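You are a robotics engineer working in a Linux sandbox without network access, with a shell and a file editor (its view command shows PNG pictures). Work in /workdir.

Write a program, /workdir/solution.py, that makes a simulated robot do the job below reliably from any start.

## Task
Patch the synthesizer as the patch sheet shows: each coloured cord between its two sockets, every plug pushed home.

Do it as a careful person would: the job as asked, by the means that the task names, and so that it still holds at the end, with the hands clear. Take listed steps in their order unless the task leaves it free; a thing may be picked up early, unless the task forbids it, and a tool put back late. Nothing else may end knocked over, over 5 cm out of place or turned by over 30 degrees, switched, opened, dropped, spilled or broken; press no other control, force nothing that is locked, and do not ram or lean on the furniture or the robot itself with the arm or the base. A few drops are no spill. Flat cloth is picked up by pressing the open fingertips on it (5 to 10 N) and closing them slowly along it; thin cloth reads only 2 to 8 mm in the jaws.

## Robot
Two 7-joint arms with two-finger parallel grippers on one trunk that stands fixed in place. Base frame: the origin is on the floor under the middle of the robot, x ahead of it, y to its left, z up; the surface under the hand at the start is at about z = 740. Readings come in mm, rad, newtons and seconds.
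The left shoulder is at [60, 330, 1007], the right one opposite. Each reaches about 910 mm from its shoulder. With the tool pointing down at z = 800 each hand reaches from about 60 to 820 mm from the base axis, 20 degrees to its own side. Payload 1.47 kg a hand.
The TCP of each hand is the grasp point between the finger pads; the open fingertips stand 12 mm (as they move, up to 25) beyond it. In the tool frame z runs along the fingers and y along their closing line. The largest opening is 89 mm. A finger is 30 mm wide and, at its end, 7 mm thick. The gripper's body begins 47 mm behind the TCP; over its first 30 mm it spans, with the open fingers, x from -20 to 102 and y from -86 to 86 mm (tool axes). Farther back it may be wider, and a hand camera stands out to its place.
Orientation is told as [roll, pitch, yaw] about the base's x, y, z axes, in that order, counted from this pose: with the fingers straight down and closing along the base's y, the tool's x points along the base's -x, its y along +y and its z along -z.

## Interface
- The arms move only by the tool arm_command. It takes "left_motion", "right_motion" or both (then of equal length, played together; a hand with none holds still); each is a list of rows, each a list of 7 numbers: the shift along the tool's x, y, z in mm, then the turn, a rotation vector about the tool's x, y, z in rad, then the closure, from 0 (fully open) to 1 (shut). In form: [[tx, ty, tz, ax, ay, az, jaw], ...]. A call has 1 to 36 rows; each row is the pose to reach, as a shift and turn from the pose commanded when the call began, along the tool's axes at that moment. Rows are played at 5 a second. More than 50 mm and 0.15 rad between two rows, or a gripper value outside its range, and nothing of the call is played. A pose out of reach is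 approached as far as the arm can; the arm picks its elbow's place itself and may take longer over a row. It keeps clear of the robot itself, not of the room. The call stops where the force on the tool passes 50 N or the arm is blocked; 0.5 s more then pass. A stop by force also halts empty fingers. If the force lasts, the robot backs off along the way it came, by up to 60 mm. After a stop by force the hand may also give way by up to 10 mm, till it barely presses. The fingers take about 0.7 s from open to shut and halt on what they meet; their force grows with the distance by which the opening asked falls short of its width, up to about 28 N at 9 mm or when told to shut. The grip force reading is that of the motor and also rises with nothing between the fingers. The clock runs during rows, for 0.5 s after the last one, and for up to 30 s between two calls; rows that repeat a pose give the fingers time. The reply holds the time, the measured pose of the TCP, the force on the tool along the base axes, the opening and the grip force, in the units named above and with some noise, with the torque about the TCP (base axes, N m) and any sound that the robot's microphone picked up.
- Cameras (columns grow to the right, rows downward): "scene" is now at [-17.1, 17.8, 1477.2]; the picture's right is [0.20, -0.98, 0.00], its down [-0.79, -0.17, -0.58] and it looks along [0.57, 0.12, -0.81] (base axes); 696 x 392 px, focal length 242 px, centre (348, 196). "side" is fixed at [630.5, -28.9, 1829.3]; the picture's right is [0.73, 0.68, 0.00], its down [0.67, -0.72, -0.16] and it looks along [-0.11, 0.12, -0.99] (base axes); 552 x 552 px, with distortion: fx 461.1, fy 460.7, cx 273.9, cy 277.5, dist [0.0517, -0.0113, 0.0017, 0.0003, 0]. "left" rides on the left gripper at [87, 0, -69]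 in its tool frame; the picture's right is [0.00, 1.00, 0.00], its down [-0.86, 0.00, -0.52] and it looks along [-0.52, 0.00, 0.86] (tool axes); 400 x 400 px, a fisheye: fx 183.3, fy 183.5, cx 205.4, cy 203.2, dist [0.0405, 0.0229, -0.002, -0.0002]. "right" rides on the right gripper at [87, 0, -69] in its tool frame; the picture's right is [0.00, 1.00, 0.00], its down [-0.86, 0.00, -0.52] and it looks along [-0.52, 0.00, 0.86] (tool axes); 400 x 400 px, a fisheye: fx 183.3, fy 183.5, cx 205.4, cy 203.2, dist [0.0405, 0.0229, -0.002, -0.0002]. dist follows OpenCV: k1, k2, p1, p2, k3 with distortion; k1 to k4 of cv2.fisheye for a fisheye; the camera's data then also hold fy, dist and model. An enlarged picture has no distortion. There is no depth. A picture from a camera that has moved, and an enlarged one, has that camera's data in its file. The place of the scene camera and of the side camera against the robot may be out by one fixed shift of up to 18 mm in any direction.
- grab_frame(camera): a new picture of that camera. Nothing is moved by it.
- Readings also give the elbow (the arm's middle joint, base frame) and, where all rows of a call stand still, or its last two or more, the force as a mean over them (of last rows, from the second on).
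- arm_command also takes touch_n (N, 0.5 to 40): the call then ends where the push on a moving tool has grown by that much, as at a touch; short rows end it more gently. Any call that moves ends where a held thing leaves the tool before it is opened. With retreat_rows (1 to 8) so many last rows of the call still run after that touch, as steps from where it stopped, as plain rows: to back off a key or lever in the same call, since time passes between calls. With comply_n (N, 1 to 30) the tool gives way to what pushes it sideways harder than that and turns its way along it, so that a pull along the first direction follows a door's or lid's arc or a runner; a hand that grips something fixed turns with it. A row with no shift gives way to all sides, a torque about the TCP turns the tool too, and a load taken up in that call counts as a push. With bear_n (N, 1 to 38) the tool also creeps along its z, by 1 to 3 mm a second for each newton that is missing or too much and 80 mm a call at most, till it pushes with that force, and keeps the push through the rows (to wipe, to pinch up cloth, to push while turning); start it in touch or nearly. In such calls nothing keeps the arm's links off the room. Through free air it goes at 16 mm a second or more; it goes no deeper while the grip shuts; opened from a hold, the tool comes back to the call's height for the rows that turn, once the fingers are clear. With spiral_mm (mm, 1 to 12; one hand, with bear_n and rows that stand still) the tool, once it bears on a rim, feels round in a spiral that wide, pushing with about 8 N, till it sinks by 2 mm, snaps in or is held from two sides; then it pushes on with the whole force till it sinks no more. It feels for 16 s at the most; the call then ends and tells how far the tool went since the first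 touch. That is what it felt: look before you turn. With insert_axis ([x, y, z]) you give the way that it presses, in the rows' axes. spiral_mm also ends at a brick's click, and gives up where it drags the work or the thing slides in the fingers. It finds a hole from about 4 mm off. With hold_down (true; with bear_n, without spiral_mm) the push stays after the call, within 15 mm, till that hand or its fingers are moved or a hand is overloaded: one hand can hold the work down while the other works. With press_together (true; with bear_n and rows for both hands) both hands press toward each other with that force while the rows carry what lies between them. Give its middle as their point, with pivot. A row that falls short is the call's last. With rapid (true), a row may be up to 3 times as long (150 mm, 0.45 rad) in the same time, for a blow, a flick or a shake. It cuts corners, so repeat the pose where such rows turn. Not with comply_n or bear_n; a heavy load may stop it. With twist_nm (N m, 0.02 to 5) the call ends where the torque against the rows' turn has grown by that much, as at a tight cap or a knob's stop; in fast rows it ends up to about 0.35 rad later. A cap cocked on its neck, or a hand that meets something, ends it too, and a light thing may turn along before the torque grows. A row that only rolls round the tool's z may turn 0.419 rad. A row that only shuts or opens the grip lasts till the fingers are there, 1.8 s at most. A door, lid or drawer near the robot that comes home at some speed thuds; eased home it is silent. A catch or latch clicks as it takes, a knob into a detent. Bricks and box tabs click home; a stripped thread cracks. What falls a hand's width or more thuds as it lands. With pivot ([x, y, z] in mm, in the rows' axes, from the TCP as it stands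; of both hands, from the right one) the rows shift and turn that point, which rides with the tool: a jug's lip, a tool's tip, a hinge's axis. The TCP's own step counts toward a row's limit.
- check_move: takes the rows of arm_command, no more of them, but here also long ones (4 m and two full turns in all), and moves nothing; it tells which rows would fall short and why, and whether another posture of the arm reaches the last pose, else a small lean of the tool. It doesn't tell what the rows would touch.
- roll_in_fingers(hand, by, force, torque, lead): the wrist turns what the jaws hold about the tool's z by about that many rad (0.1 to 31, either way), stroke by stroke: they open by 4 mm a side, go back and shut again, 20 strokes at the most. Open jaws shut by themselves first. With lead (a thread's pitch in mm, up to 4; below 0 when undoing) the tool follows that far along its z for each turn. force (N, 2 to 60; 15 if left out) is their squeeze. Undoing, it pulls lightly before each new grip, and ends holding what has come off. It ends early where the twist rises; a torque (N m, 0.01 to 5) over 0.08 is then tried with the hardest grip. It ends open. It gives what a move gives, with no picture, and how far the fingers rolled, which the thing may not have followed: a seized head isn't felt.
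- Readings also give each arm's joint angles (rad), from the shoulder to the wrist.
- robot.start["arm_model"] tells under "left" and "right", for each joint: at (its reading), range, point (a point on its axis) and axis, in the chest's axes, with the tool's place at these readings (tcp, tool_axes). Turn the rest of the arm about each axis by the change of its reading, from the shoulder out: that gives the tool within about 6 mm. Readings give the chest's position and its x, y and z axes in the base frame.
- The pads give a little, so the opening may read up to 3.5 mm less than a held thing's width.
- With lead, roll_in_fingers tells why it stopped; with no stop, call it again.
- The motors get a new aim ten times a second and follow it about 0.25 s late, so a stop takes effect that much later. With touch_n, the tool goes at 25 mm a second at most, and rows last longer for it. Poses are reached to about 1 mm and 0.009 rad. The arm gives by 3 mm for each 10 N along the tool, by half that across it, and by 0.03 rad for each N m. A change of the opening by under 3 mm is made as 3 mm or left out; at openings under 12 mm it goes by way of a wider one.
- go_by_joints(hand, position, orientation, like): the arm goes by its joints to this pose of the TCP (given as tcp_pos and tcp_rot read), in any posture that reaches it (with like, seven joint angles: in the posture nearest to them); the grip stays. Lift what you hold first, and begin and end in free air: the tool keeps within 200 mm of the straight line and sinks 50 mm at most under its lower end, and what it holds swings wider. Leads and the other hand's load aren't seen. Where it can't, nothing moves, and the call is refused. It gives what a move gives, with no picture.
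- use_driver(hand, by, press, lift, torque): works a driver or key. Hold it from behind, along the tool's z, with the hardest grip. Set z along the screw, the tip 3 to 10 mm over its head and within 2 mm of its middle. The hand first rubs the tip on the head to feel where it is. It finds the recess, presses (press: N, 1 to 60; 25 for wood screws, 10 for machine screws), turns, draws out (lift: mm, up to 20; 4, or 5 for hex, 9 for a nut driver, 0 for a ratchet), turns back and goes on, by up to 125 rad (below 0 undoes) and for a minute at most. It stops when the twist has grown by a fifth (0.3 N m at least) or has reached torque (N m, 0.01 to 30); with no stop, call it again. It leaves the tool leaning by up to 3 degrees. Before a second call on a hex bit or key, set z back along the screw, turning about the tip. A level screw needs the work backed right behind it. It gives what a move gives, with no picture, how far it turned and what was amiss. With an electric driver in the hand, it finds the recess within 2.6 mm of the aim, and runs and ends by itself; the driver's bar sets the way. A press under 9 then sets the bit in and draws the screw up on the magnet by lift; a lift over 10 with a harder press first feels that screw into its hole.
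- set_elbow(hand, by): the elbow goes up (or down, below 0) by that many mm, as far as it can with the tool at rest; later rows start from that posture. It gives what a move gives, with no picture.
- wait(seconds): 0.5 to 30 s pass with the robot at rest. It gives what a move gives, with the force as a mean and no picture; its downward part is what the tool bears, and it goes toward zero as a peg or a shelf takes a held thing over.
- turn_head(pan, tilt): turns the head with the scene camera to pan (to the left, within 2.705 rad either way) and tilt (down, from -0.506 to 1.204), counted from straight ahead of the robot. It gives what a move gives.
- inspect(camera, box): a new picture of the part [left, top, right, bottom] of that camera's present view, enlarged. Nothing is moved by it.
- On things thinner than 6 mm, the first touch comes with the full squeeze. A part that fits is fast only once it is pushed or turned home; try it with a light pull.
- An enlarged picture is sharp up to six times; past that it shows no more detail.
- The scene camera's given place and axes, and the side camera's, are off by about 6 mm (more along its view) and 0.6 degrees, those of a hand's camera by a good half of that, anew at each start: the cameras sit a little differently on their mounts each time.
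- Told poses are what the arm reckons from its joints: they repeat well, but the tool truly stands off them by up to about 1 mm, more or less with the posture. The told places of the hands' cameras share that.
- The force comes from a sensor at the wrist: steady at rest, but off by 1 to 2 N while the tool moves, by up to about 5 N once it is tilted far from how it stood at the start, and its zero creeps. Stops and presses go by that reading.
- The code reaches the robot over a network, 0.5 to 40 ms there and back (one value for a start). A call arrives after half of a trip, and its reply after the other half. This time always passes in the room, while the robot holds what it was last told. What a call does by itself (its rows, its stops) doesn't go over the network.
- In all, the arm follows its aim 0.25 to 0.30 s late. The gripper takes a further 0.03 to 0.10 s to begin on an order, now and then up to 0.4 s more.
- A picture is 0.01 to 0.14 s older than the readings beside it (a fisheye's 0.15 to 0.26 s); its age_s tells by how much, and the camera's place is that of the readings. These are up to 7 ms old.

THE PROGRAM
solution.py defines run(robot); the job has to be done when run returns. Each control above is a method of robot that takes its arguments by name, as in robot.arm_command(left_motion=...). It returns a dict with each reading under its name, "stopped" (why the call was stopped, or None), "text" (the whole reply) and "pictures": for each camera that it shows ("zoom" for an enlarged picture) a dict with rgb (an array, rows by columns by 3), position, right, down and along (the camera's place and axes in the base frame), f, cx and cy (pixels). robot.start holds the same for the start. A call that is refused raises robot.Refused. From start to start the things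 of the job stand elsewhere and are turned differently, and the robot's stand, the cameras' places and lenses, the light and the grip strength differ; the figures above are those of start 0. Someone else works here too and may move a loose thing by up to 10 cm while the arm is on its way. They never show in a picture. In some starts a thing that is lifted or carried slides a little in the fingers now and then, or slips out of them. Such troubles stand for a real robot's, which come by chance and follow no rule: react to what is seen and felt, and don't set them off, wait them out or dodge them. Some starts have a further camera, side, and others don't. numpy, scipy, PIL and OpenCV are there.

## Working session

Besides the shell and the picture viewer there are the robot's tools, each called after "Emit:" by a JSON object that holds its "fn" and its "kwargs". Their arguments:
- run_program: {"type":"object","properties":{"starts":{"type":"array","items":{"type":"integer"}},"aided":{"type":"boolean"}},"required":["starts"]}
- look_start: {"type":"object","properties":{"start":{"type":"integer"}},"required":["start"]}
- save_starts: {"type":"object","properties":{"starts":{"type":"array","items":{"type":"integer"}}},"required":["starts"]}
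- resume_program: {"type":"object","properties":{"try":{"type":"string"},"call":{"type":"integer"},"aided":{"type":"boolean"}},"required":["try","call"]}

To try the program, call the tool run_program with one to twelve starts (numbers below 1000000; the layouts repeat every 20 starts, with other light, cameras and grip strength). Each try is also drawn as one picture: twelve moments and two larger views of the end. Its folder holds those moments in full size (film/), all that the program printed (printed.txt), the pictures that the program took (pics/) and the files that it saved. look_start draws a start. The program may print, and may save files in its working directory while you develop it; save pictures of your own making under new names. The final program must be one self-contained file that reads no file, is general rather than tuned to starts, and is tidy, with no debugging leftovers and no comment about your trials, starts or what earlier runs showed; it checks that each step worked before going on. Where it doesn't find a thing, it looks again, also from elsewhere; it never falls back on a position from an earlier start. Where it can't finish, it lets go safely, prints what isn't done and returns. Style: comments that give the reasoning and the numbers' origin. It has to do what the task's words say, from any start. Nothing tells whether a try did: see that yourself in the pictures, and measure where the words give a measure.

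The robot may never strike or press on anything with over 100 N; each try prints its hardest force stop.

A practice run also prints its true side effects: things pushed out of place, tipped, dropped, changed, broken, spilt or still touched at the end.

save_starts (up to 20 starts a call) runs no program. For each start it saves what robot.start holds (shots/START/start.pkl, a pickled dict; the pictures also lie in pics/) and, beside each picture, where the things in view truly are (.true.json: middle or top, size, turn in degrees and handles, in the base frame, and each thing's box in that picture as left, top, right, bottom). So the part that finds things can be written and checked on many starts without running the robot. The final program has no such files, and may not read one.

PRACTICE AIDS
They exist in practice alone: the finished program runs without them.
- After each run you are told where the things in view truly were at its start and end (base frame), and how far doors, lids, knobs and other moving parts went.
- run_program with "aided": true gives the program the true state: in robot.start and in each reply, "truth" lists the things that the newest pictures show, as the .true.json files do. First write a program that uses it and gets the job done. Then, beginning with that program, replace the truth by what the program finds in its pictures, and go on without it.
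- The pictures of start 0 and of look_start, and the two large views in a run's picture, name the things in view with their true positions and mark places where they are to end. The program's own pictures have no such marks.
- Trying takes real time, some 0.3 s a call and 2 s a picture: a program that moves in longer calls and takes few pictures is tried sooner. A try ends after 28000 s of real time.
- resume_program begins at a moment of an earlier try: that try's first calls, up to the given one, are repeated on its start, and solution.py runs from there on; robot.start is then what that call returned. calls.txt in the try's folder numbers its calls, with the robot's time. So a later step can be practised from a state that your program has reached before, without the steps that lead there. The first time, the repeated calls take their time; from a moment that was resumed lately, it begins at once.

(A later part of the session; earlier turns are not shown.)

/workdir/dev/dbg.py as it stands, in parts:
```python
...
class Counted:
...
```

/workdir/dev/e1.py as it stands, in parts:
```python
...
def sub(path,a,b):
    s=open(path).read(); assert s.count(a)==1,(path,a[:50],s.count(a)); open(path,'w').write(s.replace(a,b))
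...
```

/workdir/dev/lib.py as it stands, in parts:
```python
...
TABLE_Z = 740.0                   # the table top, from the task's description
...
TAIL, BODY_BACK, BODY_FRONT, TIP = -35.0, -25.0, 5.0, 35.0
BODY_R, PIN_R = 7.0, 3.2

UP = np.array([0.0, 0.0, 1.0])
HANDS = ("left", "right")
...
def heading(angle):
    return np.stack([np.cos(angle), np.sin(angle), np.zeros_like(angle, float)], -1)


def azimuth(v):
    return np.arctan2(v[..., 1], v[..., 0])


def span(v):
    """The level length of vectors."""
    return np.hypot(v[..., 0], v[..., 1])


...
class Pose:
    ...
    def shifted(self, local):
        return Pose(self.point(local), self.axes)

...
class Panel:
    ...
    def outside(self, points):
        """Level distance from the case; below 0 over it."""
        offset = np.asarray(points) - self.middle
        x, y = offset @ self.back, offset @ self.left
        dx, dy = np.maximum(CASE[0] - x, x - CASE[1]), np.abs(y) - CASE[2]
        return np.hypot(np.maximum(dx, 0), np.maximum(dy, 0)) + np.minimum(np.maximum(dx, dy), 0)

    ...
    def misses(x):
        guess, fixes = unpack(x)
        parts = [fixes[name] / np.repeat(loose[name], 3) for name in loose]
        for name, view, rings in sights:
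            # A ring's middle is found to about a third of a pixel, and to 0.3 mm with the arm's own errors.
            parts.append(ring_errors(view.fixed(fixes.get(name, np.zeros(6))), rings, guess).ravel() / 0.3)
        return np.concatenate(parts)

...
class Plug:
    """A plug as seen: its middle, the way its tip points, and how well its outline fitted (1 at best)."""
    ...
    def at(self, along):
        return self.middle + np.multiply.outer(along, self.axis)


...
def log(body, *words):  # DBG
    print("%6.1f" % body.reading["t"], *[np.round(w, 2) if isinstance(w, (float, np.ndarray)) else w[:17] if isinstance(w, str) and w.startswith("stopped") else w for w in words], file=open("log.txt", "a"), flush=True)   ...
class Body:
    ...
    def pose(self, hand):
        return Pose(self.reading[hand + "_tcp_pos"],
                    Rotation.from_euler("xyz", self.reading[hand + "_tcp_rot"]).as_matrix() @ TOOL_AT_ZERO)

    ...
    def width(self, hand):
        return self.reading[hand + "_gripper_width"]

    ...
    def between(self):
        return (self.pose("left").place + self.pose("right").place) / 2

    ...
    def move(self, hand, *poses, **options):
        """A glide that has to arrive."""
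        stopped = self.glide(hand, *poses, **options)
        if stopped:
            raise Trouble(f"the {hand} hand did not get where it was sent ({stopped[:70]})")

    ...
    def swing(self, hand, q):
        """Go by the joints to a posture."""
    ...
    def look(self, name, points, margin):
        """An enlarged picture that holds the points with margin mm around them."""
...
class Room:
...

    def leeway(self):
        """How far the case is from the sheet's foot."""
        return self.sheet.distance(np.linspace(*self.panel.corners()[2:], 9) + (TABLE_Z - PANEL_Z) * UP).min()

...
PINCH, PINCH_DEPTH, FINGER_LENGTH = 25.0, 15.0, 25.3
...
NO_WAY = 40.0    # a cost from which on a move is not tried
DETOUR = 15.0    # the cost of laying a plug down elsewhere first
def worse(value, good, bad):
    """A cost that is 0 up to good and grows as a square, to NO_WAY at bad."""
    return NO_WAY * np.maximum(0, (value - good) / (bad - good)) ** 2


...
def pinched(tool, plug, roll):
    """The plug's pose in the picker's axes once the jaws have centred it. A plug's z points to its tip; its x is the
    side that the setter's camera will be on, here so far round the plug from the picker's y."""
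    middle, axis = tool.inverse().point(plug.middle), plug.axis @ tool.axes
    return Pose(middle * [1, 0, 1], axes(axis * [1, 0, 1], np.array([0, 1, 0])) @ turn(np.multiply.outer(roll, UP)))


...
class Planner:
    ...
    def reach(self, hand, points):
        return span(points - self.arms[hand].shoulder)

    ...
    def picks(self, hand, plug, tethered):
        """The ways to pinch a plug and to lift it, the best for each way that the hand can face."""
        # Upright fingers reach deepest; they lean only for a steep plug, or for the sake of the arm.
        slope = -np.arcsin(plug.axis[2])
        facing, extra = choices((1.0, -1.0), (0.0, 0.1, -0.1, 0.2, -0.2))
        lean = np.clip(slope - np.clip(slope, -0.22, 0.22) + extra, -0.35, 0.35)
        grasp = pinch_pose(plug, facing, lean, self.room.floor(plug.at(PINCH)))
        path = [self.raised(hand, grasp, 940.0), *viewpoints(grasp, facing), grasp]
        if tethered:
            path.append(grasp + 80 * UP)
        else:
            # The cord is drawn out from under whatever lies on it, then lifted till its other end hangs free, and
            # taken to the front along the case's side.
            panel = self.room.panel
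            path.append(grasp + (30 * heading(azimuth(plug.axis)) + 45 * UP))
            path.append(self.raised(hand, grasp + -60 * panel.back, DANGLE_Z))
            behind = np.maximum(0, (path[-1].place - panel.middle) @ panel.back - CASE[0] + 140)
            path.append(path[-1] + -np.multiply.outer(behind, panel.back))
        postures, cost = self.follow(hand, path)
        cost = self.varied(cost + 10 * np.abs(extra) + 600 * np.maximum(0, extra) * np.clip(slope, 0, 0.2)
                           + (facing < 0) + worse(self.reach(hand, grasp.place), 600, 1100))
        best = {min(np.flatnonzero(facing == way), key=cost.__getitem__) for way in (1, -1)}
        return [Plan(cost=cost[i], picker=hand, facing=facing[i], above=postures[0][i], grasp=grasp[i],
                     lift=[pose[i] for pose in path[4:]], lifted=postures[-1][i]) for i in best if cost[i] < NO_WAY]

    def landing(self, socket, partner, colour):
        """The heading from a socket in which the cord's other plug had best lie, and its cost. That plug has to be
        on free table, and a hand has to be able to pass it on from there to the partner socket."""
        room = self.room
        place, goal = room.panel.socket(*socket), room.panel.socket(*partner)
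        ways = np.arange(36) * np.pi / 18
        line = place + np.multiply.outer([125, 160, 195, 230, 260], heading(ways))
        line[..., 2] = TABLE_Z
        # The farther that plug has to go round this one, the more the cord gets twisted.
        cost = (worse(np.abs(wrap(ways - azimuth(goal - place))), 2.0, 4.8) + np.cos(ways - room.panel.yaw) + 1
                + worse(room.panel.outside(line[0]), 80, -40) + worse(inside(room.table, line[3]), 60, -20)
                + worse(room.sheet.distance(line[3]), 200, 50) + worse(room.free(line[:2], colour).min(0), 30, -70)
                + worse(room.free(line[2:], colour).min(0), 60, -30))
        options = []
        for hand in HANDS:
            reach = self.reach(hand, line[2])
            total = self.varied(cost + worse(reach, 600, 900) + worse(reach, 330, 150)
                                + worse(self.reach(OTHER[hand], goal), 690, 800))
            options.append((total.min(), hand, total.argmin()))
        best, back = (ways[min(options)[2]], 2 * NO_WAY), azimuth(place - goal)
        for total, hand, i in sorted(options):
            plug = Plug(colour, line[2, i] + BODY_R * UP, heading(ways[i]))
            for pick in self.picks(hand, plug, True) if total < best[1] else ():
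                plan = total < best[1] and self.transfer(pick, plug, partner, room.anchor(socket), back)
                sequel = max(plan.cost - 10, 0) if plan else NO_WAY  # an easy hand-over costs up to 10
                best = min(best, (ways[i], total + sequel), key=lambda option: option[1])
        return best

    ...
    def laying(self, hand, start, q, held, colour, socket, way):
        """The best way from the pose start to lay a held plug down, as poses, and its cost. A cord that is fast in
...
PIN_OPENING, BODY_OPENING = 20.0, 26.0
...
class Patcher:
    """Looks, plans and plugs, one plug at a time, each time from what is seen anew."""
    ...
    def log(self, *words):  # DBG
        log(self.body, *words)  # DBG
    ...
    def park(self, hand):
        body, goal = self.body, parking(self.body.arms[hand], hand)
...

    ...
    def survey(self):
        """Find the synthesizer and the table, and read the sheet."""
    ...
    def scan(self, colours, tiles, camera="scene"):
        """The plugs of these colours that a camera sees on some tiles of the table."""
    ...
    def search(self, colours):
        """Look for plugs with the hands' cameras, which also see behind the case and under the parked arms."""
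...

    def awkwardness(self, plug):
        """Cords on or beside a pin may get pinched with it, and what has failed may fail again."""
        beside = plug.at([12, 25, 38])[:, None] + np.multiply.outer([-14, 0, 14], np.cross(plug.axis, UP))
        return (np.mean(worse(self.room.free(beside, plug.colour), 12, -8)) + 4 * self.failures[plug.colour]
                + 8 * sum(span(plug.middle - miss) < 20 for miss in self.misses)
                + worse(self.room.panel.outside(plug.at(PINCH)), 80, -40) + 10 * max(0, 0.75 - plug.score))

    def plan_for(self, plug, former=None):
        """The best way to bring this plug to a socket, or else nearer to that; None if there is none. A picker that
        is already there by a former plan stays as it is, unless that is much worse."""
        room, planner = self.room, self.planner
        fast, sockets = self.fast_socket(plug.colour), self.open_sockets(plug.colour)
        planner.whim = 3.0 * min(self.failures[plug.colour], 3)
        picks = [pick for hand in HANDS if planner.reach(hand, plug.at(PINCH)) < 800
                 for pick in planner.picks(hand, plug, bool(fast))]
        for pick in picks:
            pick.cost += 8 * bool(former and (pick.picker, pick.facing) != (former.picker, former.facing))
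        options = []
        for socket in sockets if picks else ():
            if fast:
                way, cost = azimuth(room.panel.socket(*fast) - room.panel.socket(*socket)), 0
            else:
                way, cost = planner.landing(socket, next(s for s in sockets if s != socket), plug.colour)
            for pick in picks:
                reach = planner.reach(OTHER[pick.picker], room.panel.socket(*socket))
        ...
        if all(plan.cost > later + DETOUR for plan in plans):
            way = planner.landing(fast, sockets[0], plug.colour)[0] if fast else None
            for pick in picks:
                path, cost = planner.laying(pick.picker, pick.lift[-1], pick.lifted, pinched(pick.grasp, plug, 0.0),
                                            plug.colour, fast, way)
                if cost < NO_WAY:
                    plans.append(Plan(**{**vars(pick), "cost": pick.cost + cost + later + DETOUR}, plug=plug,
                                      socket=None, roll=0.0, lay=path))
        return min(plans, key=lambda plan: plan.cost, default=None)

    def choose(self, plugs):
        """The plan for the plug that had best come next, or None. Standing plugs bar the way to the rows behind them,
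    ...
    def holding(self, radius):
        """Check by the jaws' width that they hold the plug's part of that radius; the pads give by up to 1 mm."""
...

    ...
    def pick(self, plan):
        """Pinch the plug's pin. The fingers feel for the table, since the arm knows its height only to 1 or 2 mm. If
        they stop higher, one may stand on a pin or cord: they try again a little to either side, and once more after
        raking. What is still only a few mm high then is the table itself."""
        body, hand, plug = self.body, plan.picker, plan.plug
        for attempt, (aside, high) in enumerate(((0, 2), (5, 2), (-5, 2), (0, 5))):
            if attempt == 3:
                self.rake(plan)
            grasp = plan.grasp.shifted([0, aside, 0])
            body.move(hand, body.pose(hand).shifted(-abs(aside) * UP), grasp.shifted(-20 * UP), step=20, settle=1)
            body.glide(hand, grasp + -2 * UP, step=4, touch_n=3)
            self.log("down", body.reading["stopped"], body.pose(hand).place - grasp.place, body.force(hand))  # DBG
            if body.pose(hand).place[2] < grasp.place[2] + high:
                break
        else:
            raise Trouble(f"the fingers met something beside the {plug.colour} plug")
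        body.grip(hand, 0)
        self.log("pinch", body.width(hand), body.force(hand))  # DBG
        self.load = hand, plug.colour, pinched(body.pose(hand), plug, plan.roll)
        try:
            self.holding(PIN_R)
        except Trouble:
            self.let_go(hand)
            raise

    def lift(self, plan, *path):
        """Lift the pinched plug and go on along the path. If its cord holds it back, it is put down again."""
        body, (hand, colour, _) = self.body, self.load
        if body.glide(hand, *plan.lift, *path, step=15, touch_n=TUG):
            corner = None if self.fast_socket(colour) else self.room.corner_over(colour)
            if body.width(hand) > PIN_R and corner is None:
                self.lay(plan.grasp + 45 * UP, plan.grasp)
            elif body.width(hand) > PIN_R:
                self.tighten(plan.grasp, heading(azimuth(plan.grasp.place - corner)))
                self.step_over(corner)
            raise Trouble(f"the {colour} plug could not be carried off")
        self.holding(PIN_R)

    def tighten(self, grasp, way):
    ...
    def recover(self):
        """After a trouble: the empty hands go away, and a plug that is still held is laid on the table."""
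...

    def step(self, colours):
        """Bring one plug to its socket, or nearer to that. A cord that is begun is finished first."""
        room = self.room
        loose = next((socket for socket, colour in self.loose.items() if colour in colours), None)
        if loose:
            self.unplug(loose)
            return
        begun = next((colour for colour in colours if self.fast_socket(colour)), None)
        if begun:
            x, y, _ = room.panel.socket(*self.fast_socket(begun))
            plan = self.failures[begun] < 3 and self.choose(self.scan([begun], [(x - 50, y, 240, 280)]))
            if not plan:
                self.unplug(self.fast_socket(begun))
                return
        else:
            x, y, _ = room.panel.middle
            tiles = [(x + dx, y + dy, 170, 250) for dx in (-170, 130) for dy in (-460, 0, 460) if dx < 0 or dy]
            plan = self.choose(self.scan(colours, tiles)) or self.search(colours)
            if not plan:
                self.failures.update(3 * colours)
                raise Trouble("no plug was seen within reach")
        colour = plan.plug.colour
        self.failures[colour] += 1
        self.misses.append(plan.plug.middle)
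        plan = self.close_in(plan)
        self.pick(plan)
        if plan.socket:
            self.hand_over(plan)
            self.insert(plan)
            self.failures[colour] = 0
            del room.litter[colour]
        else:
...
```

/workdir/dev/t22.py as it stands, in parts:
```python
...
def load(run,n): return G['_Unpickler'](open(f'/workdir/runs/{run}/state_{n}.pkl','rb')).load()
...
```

View /workdir/dev/a.png

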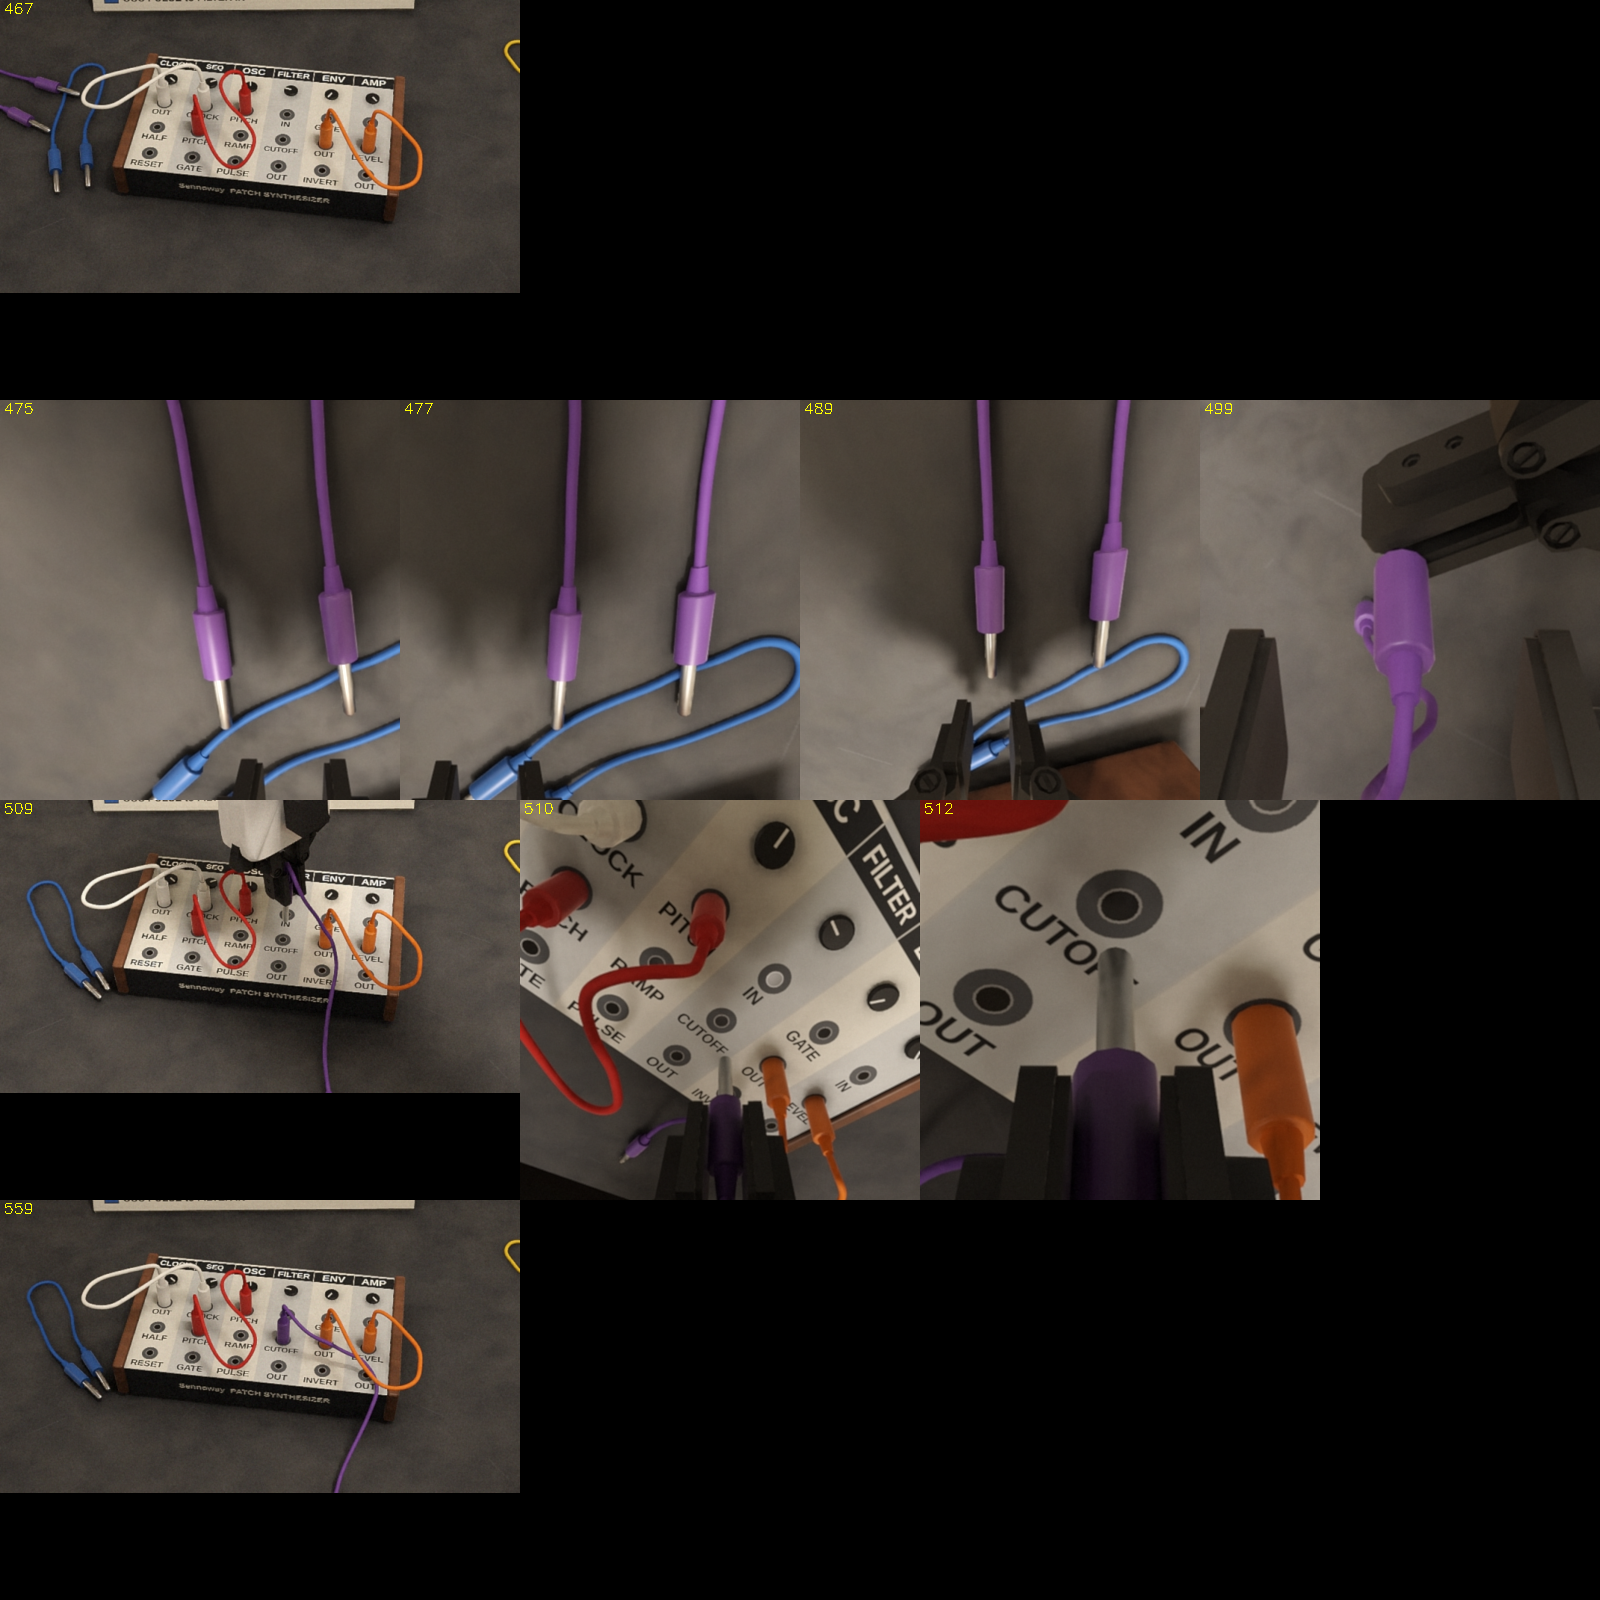

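```bash
cd /workdir; python3 - <<'EOF'
exec(open('/workdir/dev/e1.py').read())
H='/workdir/src/00_head.py'; R='/workdir/src/58_room.py'
sub(H,'BODY_R, PIN_R = 7.0, 3.2','BODY_R, PIN_R, CORD_R = 7.0, 3.2, 2.0')
# planner: picks know what they pinch; detours are shared
sub(P,'''        return [Plan(cost=cost[i], picker=hand, facing=facing[i], above=postures[0][i], grasp=grasp[i],
''','''        return [Plan(cost=cost[i], picker=hand, radius=PIN_R, facing=facing[i], above=postures[0][i], grasp=grasp[i],
''')
sub(P,'''    def landing(self, socket, partner, colour):
''','''    def all_picks(self, plug, tethered):
        return [pick for hand in HANDS if self.reach(hand, plug.at(PINCH)) < 800
                for pick in self.picks(hand, plug, tethered)]

    def landing(self, socket, partner, colour):
''')
s=open(P).read().rstrip('\n')+'''

    def detours(self, picks, plug, socket, way, extra):
        """Plans that only lay a plug down elsewhere, as laying does; their costs are raised by extra."""
        for pick in picks:
            path, cost = self.laying(pick.picker, pick.lift[-1], pick.lifted, pinched(pick.grasp, plug, 0.0),
                                     plug.colour, socket, way)
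            if cost < NO_WAY:
                yield Plan(**{**vars(pick), "cost": pick.cost + cost + extra}, plug=plug, socket=None, roll=0.0,
                           lay=path)


'''
open(P,'w').write(s)
sub(T,'''        picks = [pick for hand in HANDS if planner.reach(hand, plug.at(PINCH)) < 800
                 for pick in planner.picks(hand, plug, bool(fast))]
''','''        picks = planner.all_picks(plug, bool(fast))
''')
between(T,'''            for pick in picks:
                path, cost = planner.laying(''','''        return min(plans, key=lambda plan: plan.cost, default=None)

    def choose''','''            plans += planner.detours(picks, plug, fast, way, later + DETOUR)
''')
sub(T,'''    def awkwardness(self, plug):
''','''    def missed(self, plug):
        """How often a step has failed with a plug that lay where this one does."""
        return sum(span(plug.middle - miss) < 20 for miss in self.misses)

    def awkwardness(self, plug):
''')
sub(T,'''                + 8 * sum(span(plug.middle - miss) < 20 for miss in self.misses)
                + worse(self.room.panel.outside(plug.at(PINCH)), 80, -40) + 10 * max(0, 0.75 - plug.score))
''','''                + 8 * self.missed(plug) + worse(self.room.panel.outside(plug.at(PINCH)), 80, -40)
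                + 10 * max(0, 0.75 - plug.score))
''')
sub(T,'''        try:
            self.holding(PIN_R)
''','''        try:
            self.holding(plan.radius)
''')
sub(T,'if body.width(hand) > PIN_R and corner is None:','if body.width(hand) > plan.radius and corner is None:')
sub(T,'elif body.width(hand) > PIN_R:','elif body.width(hand) > plan.radius:')
sub(T,'''could not be carried off")
        self.holding(PIN_R)
''','''could not be carried off")
        self.holding(plan.radius)
''')
sub(R,'''    def leeway(self):
''','''    def strands(self, colour, plugs):
        """The places where a cord lies single and straight for 25 mm each way, as plugs whose pins would lie there.
        Each points to the nearest of the cord's plugs that were seen, and comes with its distance from that."""
        spots = np.pad(self.litter[colour], ((0, 0), (0, 1)), constant_values=TABLE_Z + CORD_R)
        for spot in spots[::3]:
            near = spots[span(spots - spot) < 25]
            _, spread, ways = np.linalg.svd(near - near.mean(0), full_matrices=False)
            if len(near) > 8 and spread[1] < 3 * np.sqrt(len(near)):
                end = min((plug.middle - spot for plug in plugs if plug.colour == colour), key=span, default=ways[0])
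                way = np.copysign(1, end @ ways[0]) * ways[0]
                yield Plug(colour, near.mean(0) - PINCH * way, way, 1.0), span(end)

    def leeway(self):
''')
sub(T,'''    def step(self, colours):
''','''    def fetch(self, colours, tiles):
        """Pinch a cord whose plugs cannot be got at, and lay it out in front of the case; False if there is no way to.
        If it is held near one plug, the other comes to lie well apart from that."""
        body = self.body
        for hand in HANDS:
            self.park(hand)
        plugs = self.scan(colours, tiles)
        strands = [(self.awkwardness(strand) + distance / 10, strand) for colour in colours
                   for strand, distance in self.room.strands(colour, plugs)]
        plans = [plan for cost, strand in sorted(strands, key=lambda option: option[0])[:6]
                 for plan in self.planner.detours(self.planner.all_picks(strand, False), strand, None, None, cost)]
        if not plans:
            return False
        plan = min(plans, key=lambda plan: plan.cost)
        self.log("FETCH", plan.plug.colour, plan.picker, plan.plug.at(PINCH), plan.plug.axis, plan.cost, len(strands), plan.lay[-1].place)  # DBG
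        plan.radius = CORD_R
        self.failures[plan.plug.colour] += 1
        self.misses.append(plan.plug.middle)
        body.swing(plan.picker, plan.above)
        body.move(plan.picker, plan.grasp.shifted(-65 * UP), opening=PIN_OPENING)
        body.look(plan.picker, plan.plug.at(PINCH), 60)  # DBG
        self.pick(plan)
        self.lift(plan)
        body.look("scene", body.pose(plan.picker).place - 120 * UP, 200)  # DBG
        self.lay(*plan.lay)
        return True

    def step(self, colours):
''')
sub(T,'''            plan = self.choose(self.scan(colours, tiles)) or self.search(colours)
            if not plan:
''','''            plan = self.choose(self.scan(colours, tiles)) or self.search(colours)
            # A plug that two tries have left lying is from then on tried in turns with its cord.
            stubborn = plan and self.missed(plan.plug) > 1 and self.failures[plan.plug.colour] % 2 == 0
            if (stubborn or not plan) and self.fetch([plan.plug.colour] if plan else colours, tiles):
                return
            if not plan:
''')
EOF
sed -n '/    def choose/,/    def examine/p' src/70_task.py
cat > dev/x_fetch.py <<'EOF'

# experiment: two cords are fetched by the cord, then the job goes on for that cord
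def run(robot):
    p = Patcher(Counted(robot, 0)); p.survey()
    x, y, _ = p.room.panel.middle
    tiles = [(x + dx, y + dy, 170, 250) for dx in (-170, 130) for dy in (-460, 0, 460) if dx < 0 or dy]
    p.scan(list(p.patch), tiles)
    for colour in (("blue", "white") if int(x) % 2 else ("orange", "red")):
        try:
            p.log("RESULT", p.fetch([colour], tiles))
        except Trouble as trouble:
            p.log("TROUBLE", str(trouble)); p.recover()
        p.body.look("scene", [450, 0, 740], 420)
        p.log("PLANNED", bool(p.choose(p.scan([colour], tiles))))
EOF
dev/b.sh - < dev/x_fetch.py; awk 'length>120 && !/# DBG$/' dev/lib.py
cat > /tmp/t.py <<'EOF'
exec(open('/workdir/dev/t22.py').read().split("if __name__")[0])
p=load('059_start114',823)
import time
p2=load('059_start114',768); R=p.room
print({k:len(v) for k,v in R.litter.items()}, {k:len(v) for k,v in p2.room.litter.items()})
plugs=[Plug('blue',[573,215,747],heading(np.radians(-136))),Plug('blue',[589,203,747],heading(np.radians(-148)))]
t=time.time()
st=sorted([(p.awkwardness(s)+d/10,s) for s,d in R.strands('blue',plugs)],key=lambda o:o[0])
for c,s in st[:8]:
    print(round(c,1),s.at(PINCH).round(),np.degrees(azimuth(s.axis)).round(),[(q.picker,round(q.cost,1),q.lay[-1].place.round()) for q in p.planner.detours(p.planner.all_picks(s,False),s,None,None,c)])
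print(len(st),time.time()-t)
EOF
python3 /tmp/t.py
```

```text
    def choose(self, plugs):
        """The plan for the plug that had best come next, or None. Standing plugs bar the way to the rows behind them,
        and a cord lies over the sockets between its ends; so the back rows come first, and then the short cords."""

        def rank(plug):
            first, second = self.patch[plug.colour]
            length = span(self.room.panel.socket(*first) - self.room.panel.socket(*second))
            return 25 * max(first[0], second[0]) + length / 10 + self.awkwardness(plug)

        plans = []
        for plug in sorted(plugs, key=rank):
            if len(plans) == 4 or any(plan.cost < rank(plug) + 10 for plan in plans):
                break
            plan = self.plan_for(plug)
            if plan:
                plan.cost += rank(plug)
                plans.append(plan)
        return min(plans, key=lambda plan: plan.cost, default=None)

    # ------------------------------------------------------------------------------------------------ handling

    def examine(self, plan):
{'blue': 192} {'blue': 192}
5.0 [635. 232. 742.] -158.0 [('left', np.float64(13.3), array([ 353., -201.,  774.])), ('left', np.float64(11.2), array([387.,  71., 773.]))]
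5.3 [603. 244. 742.] -138.0 [('left', np.float64(5.3), array([386.,  69., 771.])), ('left', np.float64(7.6), array([386.,  69., 771.]))]
5.3 [637. 232. 742.] -160.0 [('left', np.float64(13.6), array([ 353., -201.,  774.])), ('left', np.float64(11.6), array([388.,  72., 774.]))]
5.8 [639. 233. 742.] -161.0 [('left', np.float64(12.2), array([388.,  72., 774.])), ('left', np.float64(14.6), array([ 353., -202.,  773.]))]
5.9 [614. 253. 742.] -146.0 [('left', np.float64(7.9), array([385.,  68., 773.])), ('left', np.float64(8.5), array([386.,  69., 771.]))]
6.0 [641. 233. 742.] -161.0 [('left', np.float64(10.7), array([388.,  72., 774.])), ('left', np.float64(13.6), array([ 353., -202.,  773.]))]
6.3 [642. 234. 742.] -162.0 [('left', np.float64(11.7), array([387.,  71., 773.])), ('left', np.float64(15.6), array([ 353., -202.,  773.]))]
7.1 [649. 236. 742.] -163.0 [('left', np.float64(11.3), array([388.,  72., 774.])), ('left', np.float64(15.2), array([ 353., -202.,  773.]))]
23 2.2175381183624268
```

Emit:
{"fn": "run_program", "kwargs": {"starts": [114,107,111,110]}}

```text
start 114: the program ran to its end; ended at 89 s after 69 calls; force stops 0; side effects: none; picture: runs/060_start114/film.png
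truly, at the start (base frame, mm): white patch cord middle [841.0, -217.0, 743.0]; white patch plug middle [740.0, -189.0, 747.0], turned -94.0 degrees; white patch plug middle [737.0, -228.0, 747.0], turned -95.0 degrees; red patch cord middle [752.0, 314.0, 743.0]; red patch plug middle [649.0, 332.0, 747.0], turned -88.0 degrees; red patch plug middle [650.0, 292.0, 747.0], turned -89.0 degrees; yellow patch cord middle [747.0, -327.0, 743.0]; yellow patch plug middle [648.0, -359.0, 747.0], turned -61.0 degrees; yellow patch plug middle [668.0, -394.0, 747.0], turned -61.0 degrees; blue patch cord middle [692.0, 238.0, 743.0]; blue patch plug middle [587.0, 252.0, 747.0], turned -78.0 degrees; blue patch plug middle [595.0, 213.0, 747.0], turned -78.0 degrees; green patch cord middle [820.0, 486.0, 743.0]; green patch plug middle [716.0, 488.0, 747.0], turned -80.0 degrees; green patch plug middle [723.0, 449.0, 747.0], turned -80.0 degrees; orange patch cord middle [671.0, -214.0, 743.0]
truly, at the end (base frame, mm): white patch cord middle [841.0, -217.0, 743.0]; white patch plug middle [740.0, -193.0, 747.0], turned -92.0 degrees; white patch plug middle [737.0, -228.0, 747.0], turned -95.0 degrees; red patch cord middle [752.0, 314.0, 743.0]; red patch plug middle [649.0, 332.0, 747.0], turned -88.0 degrees; red patch plug middle [650.0, 292.0, 747.0], turned -89.0 degrees; yellow patch cord middle [747.0, -327.0, 743.0]; yellow patch plug middle [648.0, -359.0, 747.0], turned -61.0 degrees; yellow patch plug middle [668.0, -394.0, 747.0], turned -61.0 degrees; blue patch cord middle [692.0, 237.0, 743.0]; blue patch plug middle [586.0, 255.0, 747.0], turned -83.0 degrees; blue patch plug middle [595.0, 213.0, 747.0], turned -78.0 degrees; green patch cord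 middle [820.0, 486.0, 743.0]; green patch plug middle [716.0, 488.0, 747.0], turned -80.0 degrees; green patch plug middle [723.0, 449.0, 747.0], turned -80.0 degrees; orange patch cord middle [671.0, -214.0, 743.0]

start 107: the program ran to its end; ended at 126 s after 74 calls; force stops 0; side effects: none; picture: runs/060_start107/film.png
truly, at the start (base frame, mm): white patch cord middle [631.0, -187.0, 743.0]; white patch plug middle [542.0, -132.0, 747.0], turned -111.0 degrees; white patch plug middle [528.0, -169.0, 747.0], turned -111.0 degrees; red patch cord middle [603.0, 356.0, 743.0]; red patch plug middle [502.0, 383.0, 747.0], turned -93.0 degrees; red patch plug middle [500.0, 343.0, 747.0], turned -93.0 degrees; yellow patch cord middle [676.0, -340.0, 743.0]; yellow patch plug middle [576.0, -312.0, 747.0], turned -95.0 degrees; yellow patch plug middle [572.0, -352.0, 747.0], turned -95.0 degrees; blue patch cord middle [765.0, 272.0, 743.0]; blue patch plug middle [663.0, 293.0, 747.0], turned -91.0 degrees; blue patch plug middle [662.0, 253.0, 747.0], turned -91.0 degrees; green patch cord middle [806.0, 493.0, 743.0]; green patch plug middle [703.0, 512.0, 747.0], turned -89.0 degrees; green patch plug middle [704.0, 472.0, 747.0], turned -89.0 degrees; orange patch cord middle [727.0, -258.0, 743.0]
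truly, at the end (base frame, mm): white patch cord middle [631.0, -187.0, 743.0]; white patch plug middle [542.0, -132.0, 747.0], turned -111.0 degrees; white patch plug middle [528.0, -169.0, 747.0], turned -111.0 degrees; red patch cord middle [362.0, 168.0, 746.0]; red patch plug middle [402.0, 319.0, 747.0], turned -20.0 degrees; red patch plug middle [426.0, 25.0, 747.0], turned -146.0 degrees; yellow patch cord middle [676.0, -340.0, 743.0]; yellow patch plug middle [576.0, -312.0, 747.0], turned -95.0 degrees; yellow patch plug middle [572.0, -352.0, 747.0], turned -95.0 degrees; blue patch cord middle [765.0, 272.0, 743.0]; blue patch plug middle [663.0, 293.0, 747.0], turned -91.0 degrees; blue patch plug middle [662.0, 253.0, 747.0], turned -91.0 degrees; green patch cord middle [806.0, 493.0, 743.0]; green patch plug middle [703.0, 512.0, 747.0], turned -89.0 degrees; green patch plug middle [704.0, 472.0, 747.0], turned -89.0 degrees; orange patch cord middle [727.0, -258.0, 743.0]

start 111: the program ran to its end; ended at 83 s after 68 calls; force stops 0; side effects: none; picture: runs/060_start111/film.png
truly, at the start (base frame, mm): white patch cord middle [739.0, -193.0, 743.0]; white patch plug middle [635.0, -191.0, 747.0], turned -80.0 degrees; white patch plug middle [641.0, -230.0, 747.0], turned -80.0 degrees; red patch cord middle [852.0, 341.0, 743.0]; red patch plug middle [748.0, 332.0, 747.0], turned -73.0 degrees; red patch plug middle [759.0, 294.0, 747.0], turned -73.0 degrees; yellow patch cord middle [606.0, -407.0, 743.0]; yellow patch plug middle [517.0, -352.0, 747.0], turned -111.0 degrees; yellow patch plug middle [503.0, -390.0, 747.0], turned -111.0 degrees; blue patch cord middle [690.0, 244.0, 743.0]; blue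 patch plug middle [594.0, 286.0, 747.0], turned -103.0 degrees; blue patch plug middle [585.0, 247.0, 747.0], turned -103.0 degrees; green patch cord middle [599.0, 416.0, 743.0]; green patch plug middle [503.0, 375.0, 747.0], turned -56.0 degrees; green patch plug middle [525.0, 343.0, 747.0], turned -56.0 degrees; orange patch cord middle [712.0, -328.0, 743.0]
truly, at the end (base frame, mm): white patch cord middle [739.0, -193.0, 743.0]; white patch plug middle [635.0, -191.0, 747.0], turned -80.0 degrees; white patch plug middle [641.0, -230.0, 747.0], turned -81.0 degrees; red patch cord middle [852.0, 341.0, 743.0]; red patch plug middle [748.0, 332.0, 747.0], turned -73.0 degrees; red patch plug middle [759.0, 294.0, 747.0], turned -73.0 degrees; yellow patch cord middle [606.0, -407.0, 743.0]; yellow patch plug middle [517.0, -352.0, 747.0], turned -111.0 degrees; yellow patch plug middle [503.0, -390.0, 747.0], turned -111.0 degrees; blue patch cord middle [690.0, 244.0, 743.0]; blue patch plug middle [594.0, 286.0, 747.0], turned -102.0 degrees; blue patch plug middle [585.0, 247.0, 747.0], turned -103.0 degrees; green patch cord middle [599.0, 416.0, 743.0]; green patch plug middle [503.0, 375.0, 747.0], turned -56.0 degrees; green patch plug middle [525.0, 343.0, 747.0], turned -56.0 degrees; orange patch cord middle [712.0, -328.0, 743.0]

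start 110: the program ran to its end; ended at 126 s after 74 calls; force stops 0; side effects: none; picture: runs/060_start110/film.png
truly, at the start (base frame, mm): white patch cord middle [655.0, -267.0, 743.0]; white patch plug middle [554.0, -242.0, 747.0], turned -93.0 degrees; white patch plug middle [552.0, -281.0, 747.0], turned -93.0 degrees; red patch cord middle [533.0, 203.0, 743.0]; red patch plug middle [429.0, 189.0, 747.0], turned -71.0 degrees; red patch plug middle [442.0, 151.0, 747.0], turned -71.0 degrees; yellow patch cord middle [687.0, -369.0, 743.0]; yellow patch plug middle [588.0, -402.0, 747.0], turned -61.0 degrees; yellow patch plug middle [607.0, -436.0, 747.0], turned -61.0 degrees; blue patch cord middle [731.0, 171.0, 743.0]; blue patch plug middle [628.0, 192.0, 747.0], turned -90.0 degrees; blue patch plug middle [628.0, 152.0, 747.0], turned -91.0 degrees; green patch cord middle [758.0, 476.0, 743.0]; green patch plug middle [658.0, 445.0, 747.0], turned -61.0 degrees; green patch plug middle [677.0, 410.0, 747.0], turned -61.0 degrees; orange patch cord middle [538.0, -377.0, 743.0]
truly, at the end (base frame, mm): white patch cord middle [655.0, -267.0, 743.0]; white patch plug middle [554.0, -242.0, 747.0], turned -93.0 degrees; white patch plug middle [552.0, -281.0, 747.0], turned -93.0 degrees; red patch cord middle [533.0, 203.0, 743.0]; red patch plug middle [430.0, 189.0, 747.0], turned -71.0 degrees; red patch plug middle [442.0, 151.0, 747.0], turned -71.0 degrees; yellow patch cord middle [687.0, -369.0, 743.0]; yellow patch plug middle [588.0, -402.0, 747.0], turned -61.0 degrees; yellow patch plug middle [607.0, -436.0, 747.0], turned -61.0 degrees; blue patch cord middle [731.0, 171.0, 743.0]; blue patch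 plug middle [628.0, 192.0, 747.0], turned -90.0 degrees; blue patch plug middle [628.0, 152.0, 747.0], turned -91.0 degrees; green patch cord middle [758.0, 476.0, 743.0]; green patch plug middle [658.0, 445.0, 747.0], turned -61.0 degrees; green patch plug middle [677.0, 410.0, 747.0], turned -61.0 degrees; orange patch cord middle [317.0, -170.0, 746.0]
```

```bash
cd /workdir; for d in runs/060_start*; do echo $d; cut -c1-200 $d/log.txt | grep -v -E "panel|sheet"; done
```

```text
runs/060_start107
  29.6 scan w(526,-170,159|0.99) o(622,-238,179|0.92) y(572,-313,175|0.91) o(621,-278,179|0.89) r(505,383,176|0.89) r(503,342,177|0.89) y(569,-352,174|0.89) b(665,291,179|0.87) p(639,388,176|0.83) p(6
  29.6 scan o(622,-238,179|0.92) o(622,-278,178|0.91)
  29.6 FETCH orange right [ 663.25 -278.7   742.  ] [-1.    0.01 -0.  ] 5.25 76 [392.61 -66.12 771.3 ]
  42.9 down stopped in row 7  [0.05 0.4  0.3 ] [-0.1 -0.1  0.3]
  43.8 pinch 8.0 [0.  0.  0.1]
  56.3 TROUBLE the right hand holds 8.0 mm, not the orange plug's 4.0
  56.3 scan o(623,-239,179|0.92) o(621,-279,180|0.91)
  56.3 PLANNED True
  56.3 scan r(505,383,176|0.89) r(503,342,177|0.89)
  56.3 FETCH red left [552.22 338.67 742.  ] [-0.99  0.15 -0.  ] 5.97 26 [400.   65.  771.3]
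  66.8 down stopped in row 7  [-0.52  0.13  0.1 ] [-0.3  0.   0.5]
  67.8 pinch 3.2 [0.1 0.  0.2]
 125.3 RESULT True
 125.3 scan r(405,321,69|0.99) r(426,25,-56|0.97)
 125.3 PLANNED True
runs/060_start110
  31.4 scan y(589,-403,-148|0.93) b(629,192,179|0.88) r(429,190,-162|0.87) p(492,317,-173|0.85) w(552,-281,177|0.85) r(443,152,-161|0.84) p(486,356,-172|0.83) g(678,411,-152|0.83) y(607,-437,-151|0.82
  31.4 scan o(451,-328,163|0.81) o(439,-366,161|0.73)
  31.4 FETCH orange right [ 499.92 -339.97  742.  ] [-1.    0.09 -0.  ] 5.09 134 [360.  -65.  771.3]
  45.6 down stopped in row 7  [-0.12 -0.63  0.2 ] [0.1 0.  0.1]
  46.6 pinch 3.2 [0.3 0.  0. ]
 100.0 RESULT True
 100.0 scan o(350,-324,-83|0.96) o(381,-24,65|0.90)
 100.0 PLANNED True
 100.0 scan r(429,190,-162|0.87) r(443,152,-161|0.84)
 100.0 FETCH red left [472.81 204.12 742.  ] [-0.93 -0.37 -0.  ] 5.99 45 [312.61  66.12 771.3 ]
 111.9 down stopped in row 7  [0.19 0.18 0.3 ] [ 0.1 -0.1  0.4]
 112.8 pinch 6.7 [0.  0.  0.1]
 125.4 TROUBLE the left hand holds 6.7 mm, not the red plug's 4.0
 125.4 scan r(443,152,-161|0.87) r(430,190,-161|0.87)
 125.4 PLANNED True
runs/060_start111
  30.7 scan w(643,-230,-170|0.97) w(636,-191,-170|0.96) b(584,247,167|0.88) b(593,286,168|0.88) r(745,332,-164|0.88) o(609,-332,172|0.87) r(758,295,-163|0.87) y(505,-390,160|0.86) y(519,-353,160|0.85)
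  30.7 scan b(593,286,168|0.88) b(585,247,167|0.88)
  30.7 FETCH blue left [630.67 277.23 742.  ] [-0.97  0.25 -0.  ] 4.74 27 [ 432.61 -203.88  771.3 ]
  44.0 down stopped in row 7  [ 0.13  0.37 -0.4 ] [-0.2  0.1  0.2]
  45.0 pinch 13.6 [0.  0.1 0. ]
  57.4 TROUBLE the left hand holds 13.6 mm, not the blue plug's 4.0
  57.4 scan b(593,286,168|0.88) b(585,247,167|0.87)
  57.4 PLANNED True
  57.4 scan w(643,-230,-170|0.97) w(636,-191,-170|0.96)
  57.4 FETCH white right [ 628.05 -233.17  742.  ] [0.98 0.19 0.  ] 4.01 49 [440.  205.  771.3]
  68.7 down stopped in row 7  [0.05 0.47 0.1 ] [0.3 0.3 0.2]
  69.6 pinch 13.6 [0.1 0.5 0.1]
  82.6 TROUBLE the right hand holds 13.6 mm, not the white plug's 4.0
  82.6 scan w(636,-191,-170|0.96) w(643,-230,-170|0.95)
  82.6 PLANNED True
runs/060_start114
  33.0 scan w(737,-229,175|0.99) b(588,253,-168|0.88) r(652,292,-180|0.86) r(651,332,-179|0.86) g(726,448,-170|0.83) b(596,214,-169|0.82) g(719,487,-170|0.81) y(667,-395,-151|0.81) p(746,302,179|0.80)
  33.0 scan b(588,253,-168|0.88) b(595,213,-167|0.74)
  33.0 FETCH blue left [631.12 260.44 742.  ] [-1.   -0.06 -0.  ] 4.66 16 [385.88  69.37 771.3 ]
  47.9 down stopped in row 7  [ 0.18 -0.34  0.6 ] [-0.1  0.2  0.8]
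  48.9 pinch 6.9 [0.2 0.1 0.4]
  61.2 TROUBLE the left hand holds 6.9 mm, not the blue plug's 4.0
  61.2 scan b(587,255,-173|0.88) b(596,214,-169|0.81)
  61.2 PLANNED True
  61.2 scan w(737,-229,175|0.99) w(779,-197,-18|0.61)
  61.2 FETCH white right [ 781.3  -193.56  742.  ] [-1.   -0.05 -0.  ] 6.93 63 [385.04 -68.13 772.67]
  73.4 down stopped in row 7  [-0.2   0.13 -0.27] [0.  0.1 0.5]
  74.3 pinch 7.6 [-0.1 -0.1  0.2]
  88.5 TROUBLE the right hand holds 7.6 mm, not the white plug's 4.0
  88.5 scan w(737,-229,175|0.99) w(740,-193,178|0.98)
  88.5 PLANNED True
```

```bash
cd /workdir; python3 - <<'EOF'
exec(open('/workdir/dev/e1.py').read())
R='/workdir/src/58_room.py'
between(R,'    def strands(self, colour, plugs):','    def leeway(self):','''    def strands(self, colour, plugs):
        """The places where a cord lies single and straight for 25 mm each way, as plugs whose pins would lie there.
        Each points to the nearest of the cord's plugs that were seen, and comes with its distance from that. From
        60 mm on, the fingers are clear of the plug's tail."""
        spots = np.pad(self.litter[colour], ((0, 0), (0, 1)), constant_values=TABLE_Z + CORD_R)
        ends = [plug.middle for plug in plugs if plug.colour == colour]
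        for spot in spots[::2]:
            near = spots[span(spots - spot) < 25]
            middle = near.mean(0)
            along = np.linalg.svd(near - middle, full_matrices=False)[2][0]
            end = min((end - middle for end in ends), key=span, default=200 * along)
            if np.ptp(near @ along) > 36 and np.ptp(near @ np.cross(UP, along)) < 9 and span(end) > 60:
                way = np.copysign(1, end @ along) * along
                yield Plug(colour, middle - PINCH * way, way, 1.0), span(end)

''')
EOF
cat > dev/x_fetch.py <<'EOF'

# experiment: the first step finds no plan, so the cord is fetched; then the job goes on for that cord
MOST_STEPS = 2
_choose, _survey, _unfinished = Patcher.choose, Patcher.survey, Patcher.unfinished
def choose(self, plugs):
    self.n = getattr(self, "n", 0) + 1
    return _choose(self, plugs) if self.n > 9 else None
def unfinished(self):
    only = ["blue", "white", "orange", "purple", "green"][int(self.room.home[0]) % 5]
    return [c for c in _unfinished(self) if c == only]
Patcher.choose, Patcher.unfinished = choose, unfinished
EOF
dev/b.sh - < dev/x_fetch.py; awk 'length>120 && !/# DBG$/' dev/lib.py; python3 /tmp/t.py
cat > /tmp/t2.py <<'EOF'
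exec(open('/workdir/dev/t22.py').read().split("if __name__")[0])
p=load('059_start114',823); R=p.room
for spots in (np.empty((0,2)), np.array([[500.,0]]), np.array([[500.,0],[500,4]]), np.array([[500.,y] for y in range(0,80,4)])):
    R.litter['blue']=spots
    print(len(spots), [(s.at(PINCH).round(), round(d)) for s,d in R.strands('blue',[])])
EOF
python3 /tmp/t2.py
```

```text
{'blue': 192} {'blue': 192}
6.6 [642. 234. 742.] -162.0 [('left', np.float64(11.9), array([387.,  71., 773.])), ('left', np.float64(15.9), array([ 353., -202.,  773.]))]
6.6 [642. 234. 742.] -162.0 [('left', np.float64(13.3), array([387.,  71., 773.])), ('left', np.float64(15.1), array([ 353., -202.,  773.]))]
6.8 [625. 261. 742.] -149.0 [('left', np.float64(7.9), array([385.,  68., 773.])), ('left', np.float64(9.5), array([385.,  68., 773.]))]
6.9 [646. 235. 742.] -163.0 [('left', np.float64(11.7), array([388.,  72., 774.])), ('left', np.float64(15.6), array([ 353., -204.,  771.]))]
7.1 [649. 236. 742.] -163.0 [('left', np.float64(11.9), array([388.,  72., 774.])), ('left', np.float64(14.1), array([ 353., -202.,  773.]))]
7.5 [654. 237. 742.] -164.0 [('left', np.float64(12.1), array([387.,  71., 773.])), ('left', np.float64(13.7), array([ 353., -202.,  773.]))]
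7.6 [633. 265. 742.] -153.0 [('left', np.float64(9.2), array([385.,  68., 773.])), ('left', np.float64(10.7), array([ 353., -202.,  773.]))]
7.9 [658. 239. 742.] -164.0 [('left', np.float64(12.1), array([386.,  69., 771.])), ('left', np.float64(13.6), array([ 353., -204.,  771.]))]
25 2.35953950881958
0 []
1 []
2 []
20 [(array([500.,  20., 742.]), 200), (array([500.,  24., 742.]), 200), (array([500.,  32., 742.]), 200), (array([500.,  40., 742.]), 200), (array([500.,  48., 742.]), 200), (array([500.,  54., 742.]), 200)]
```

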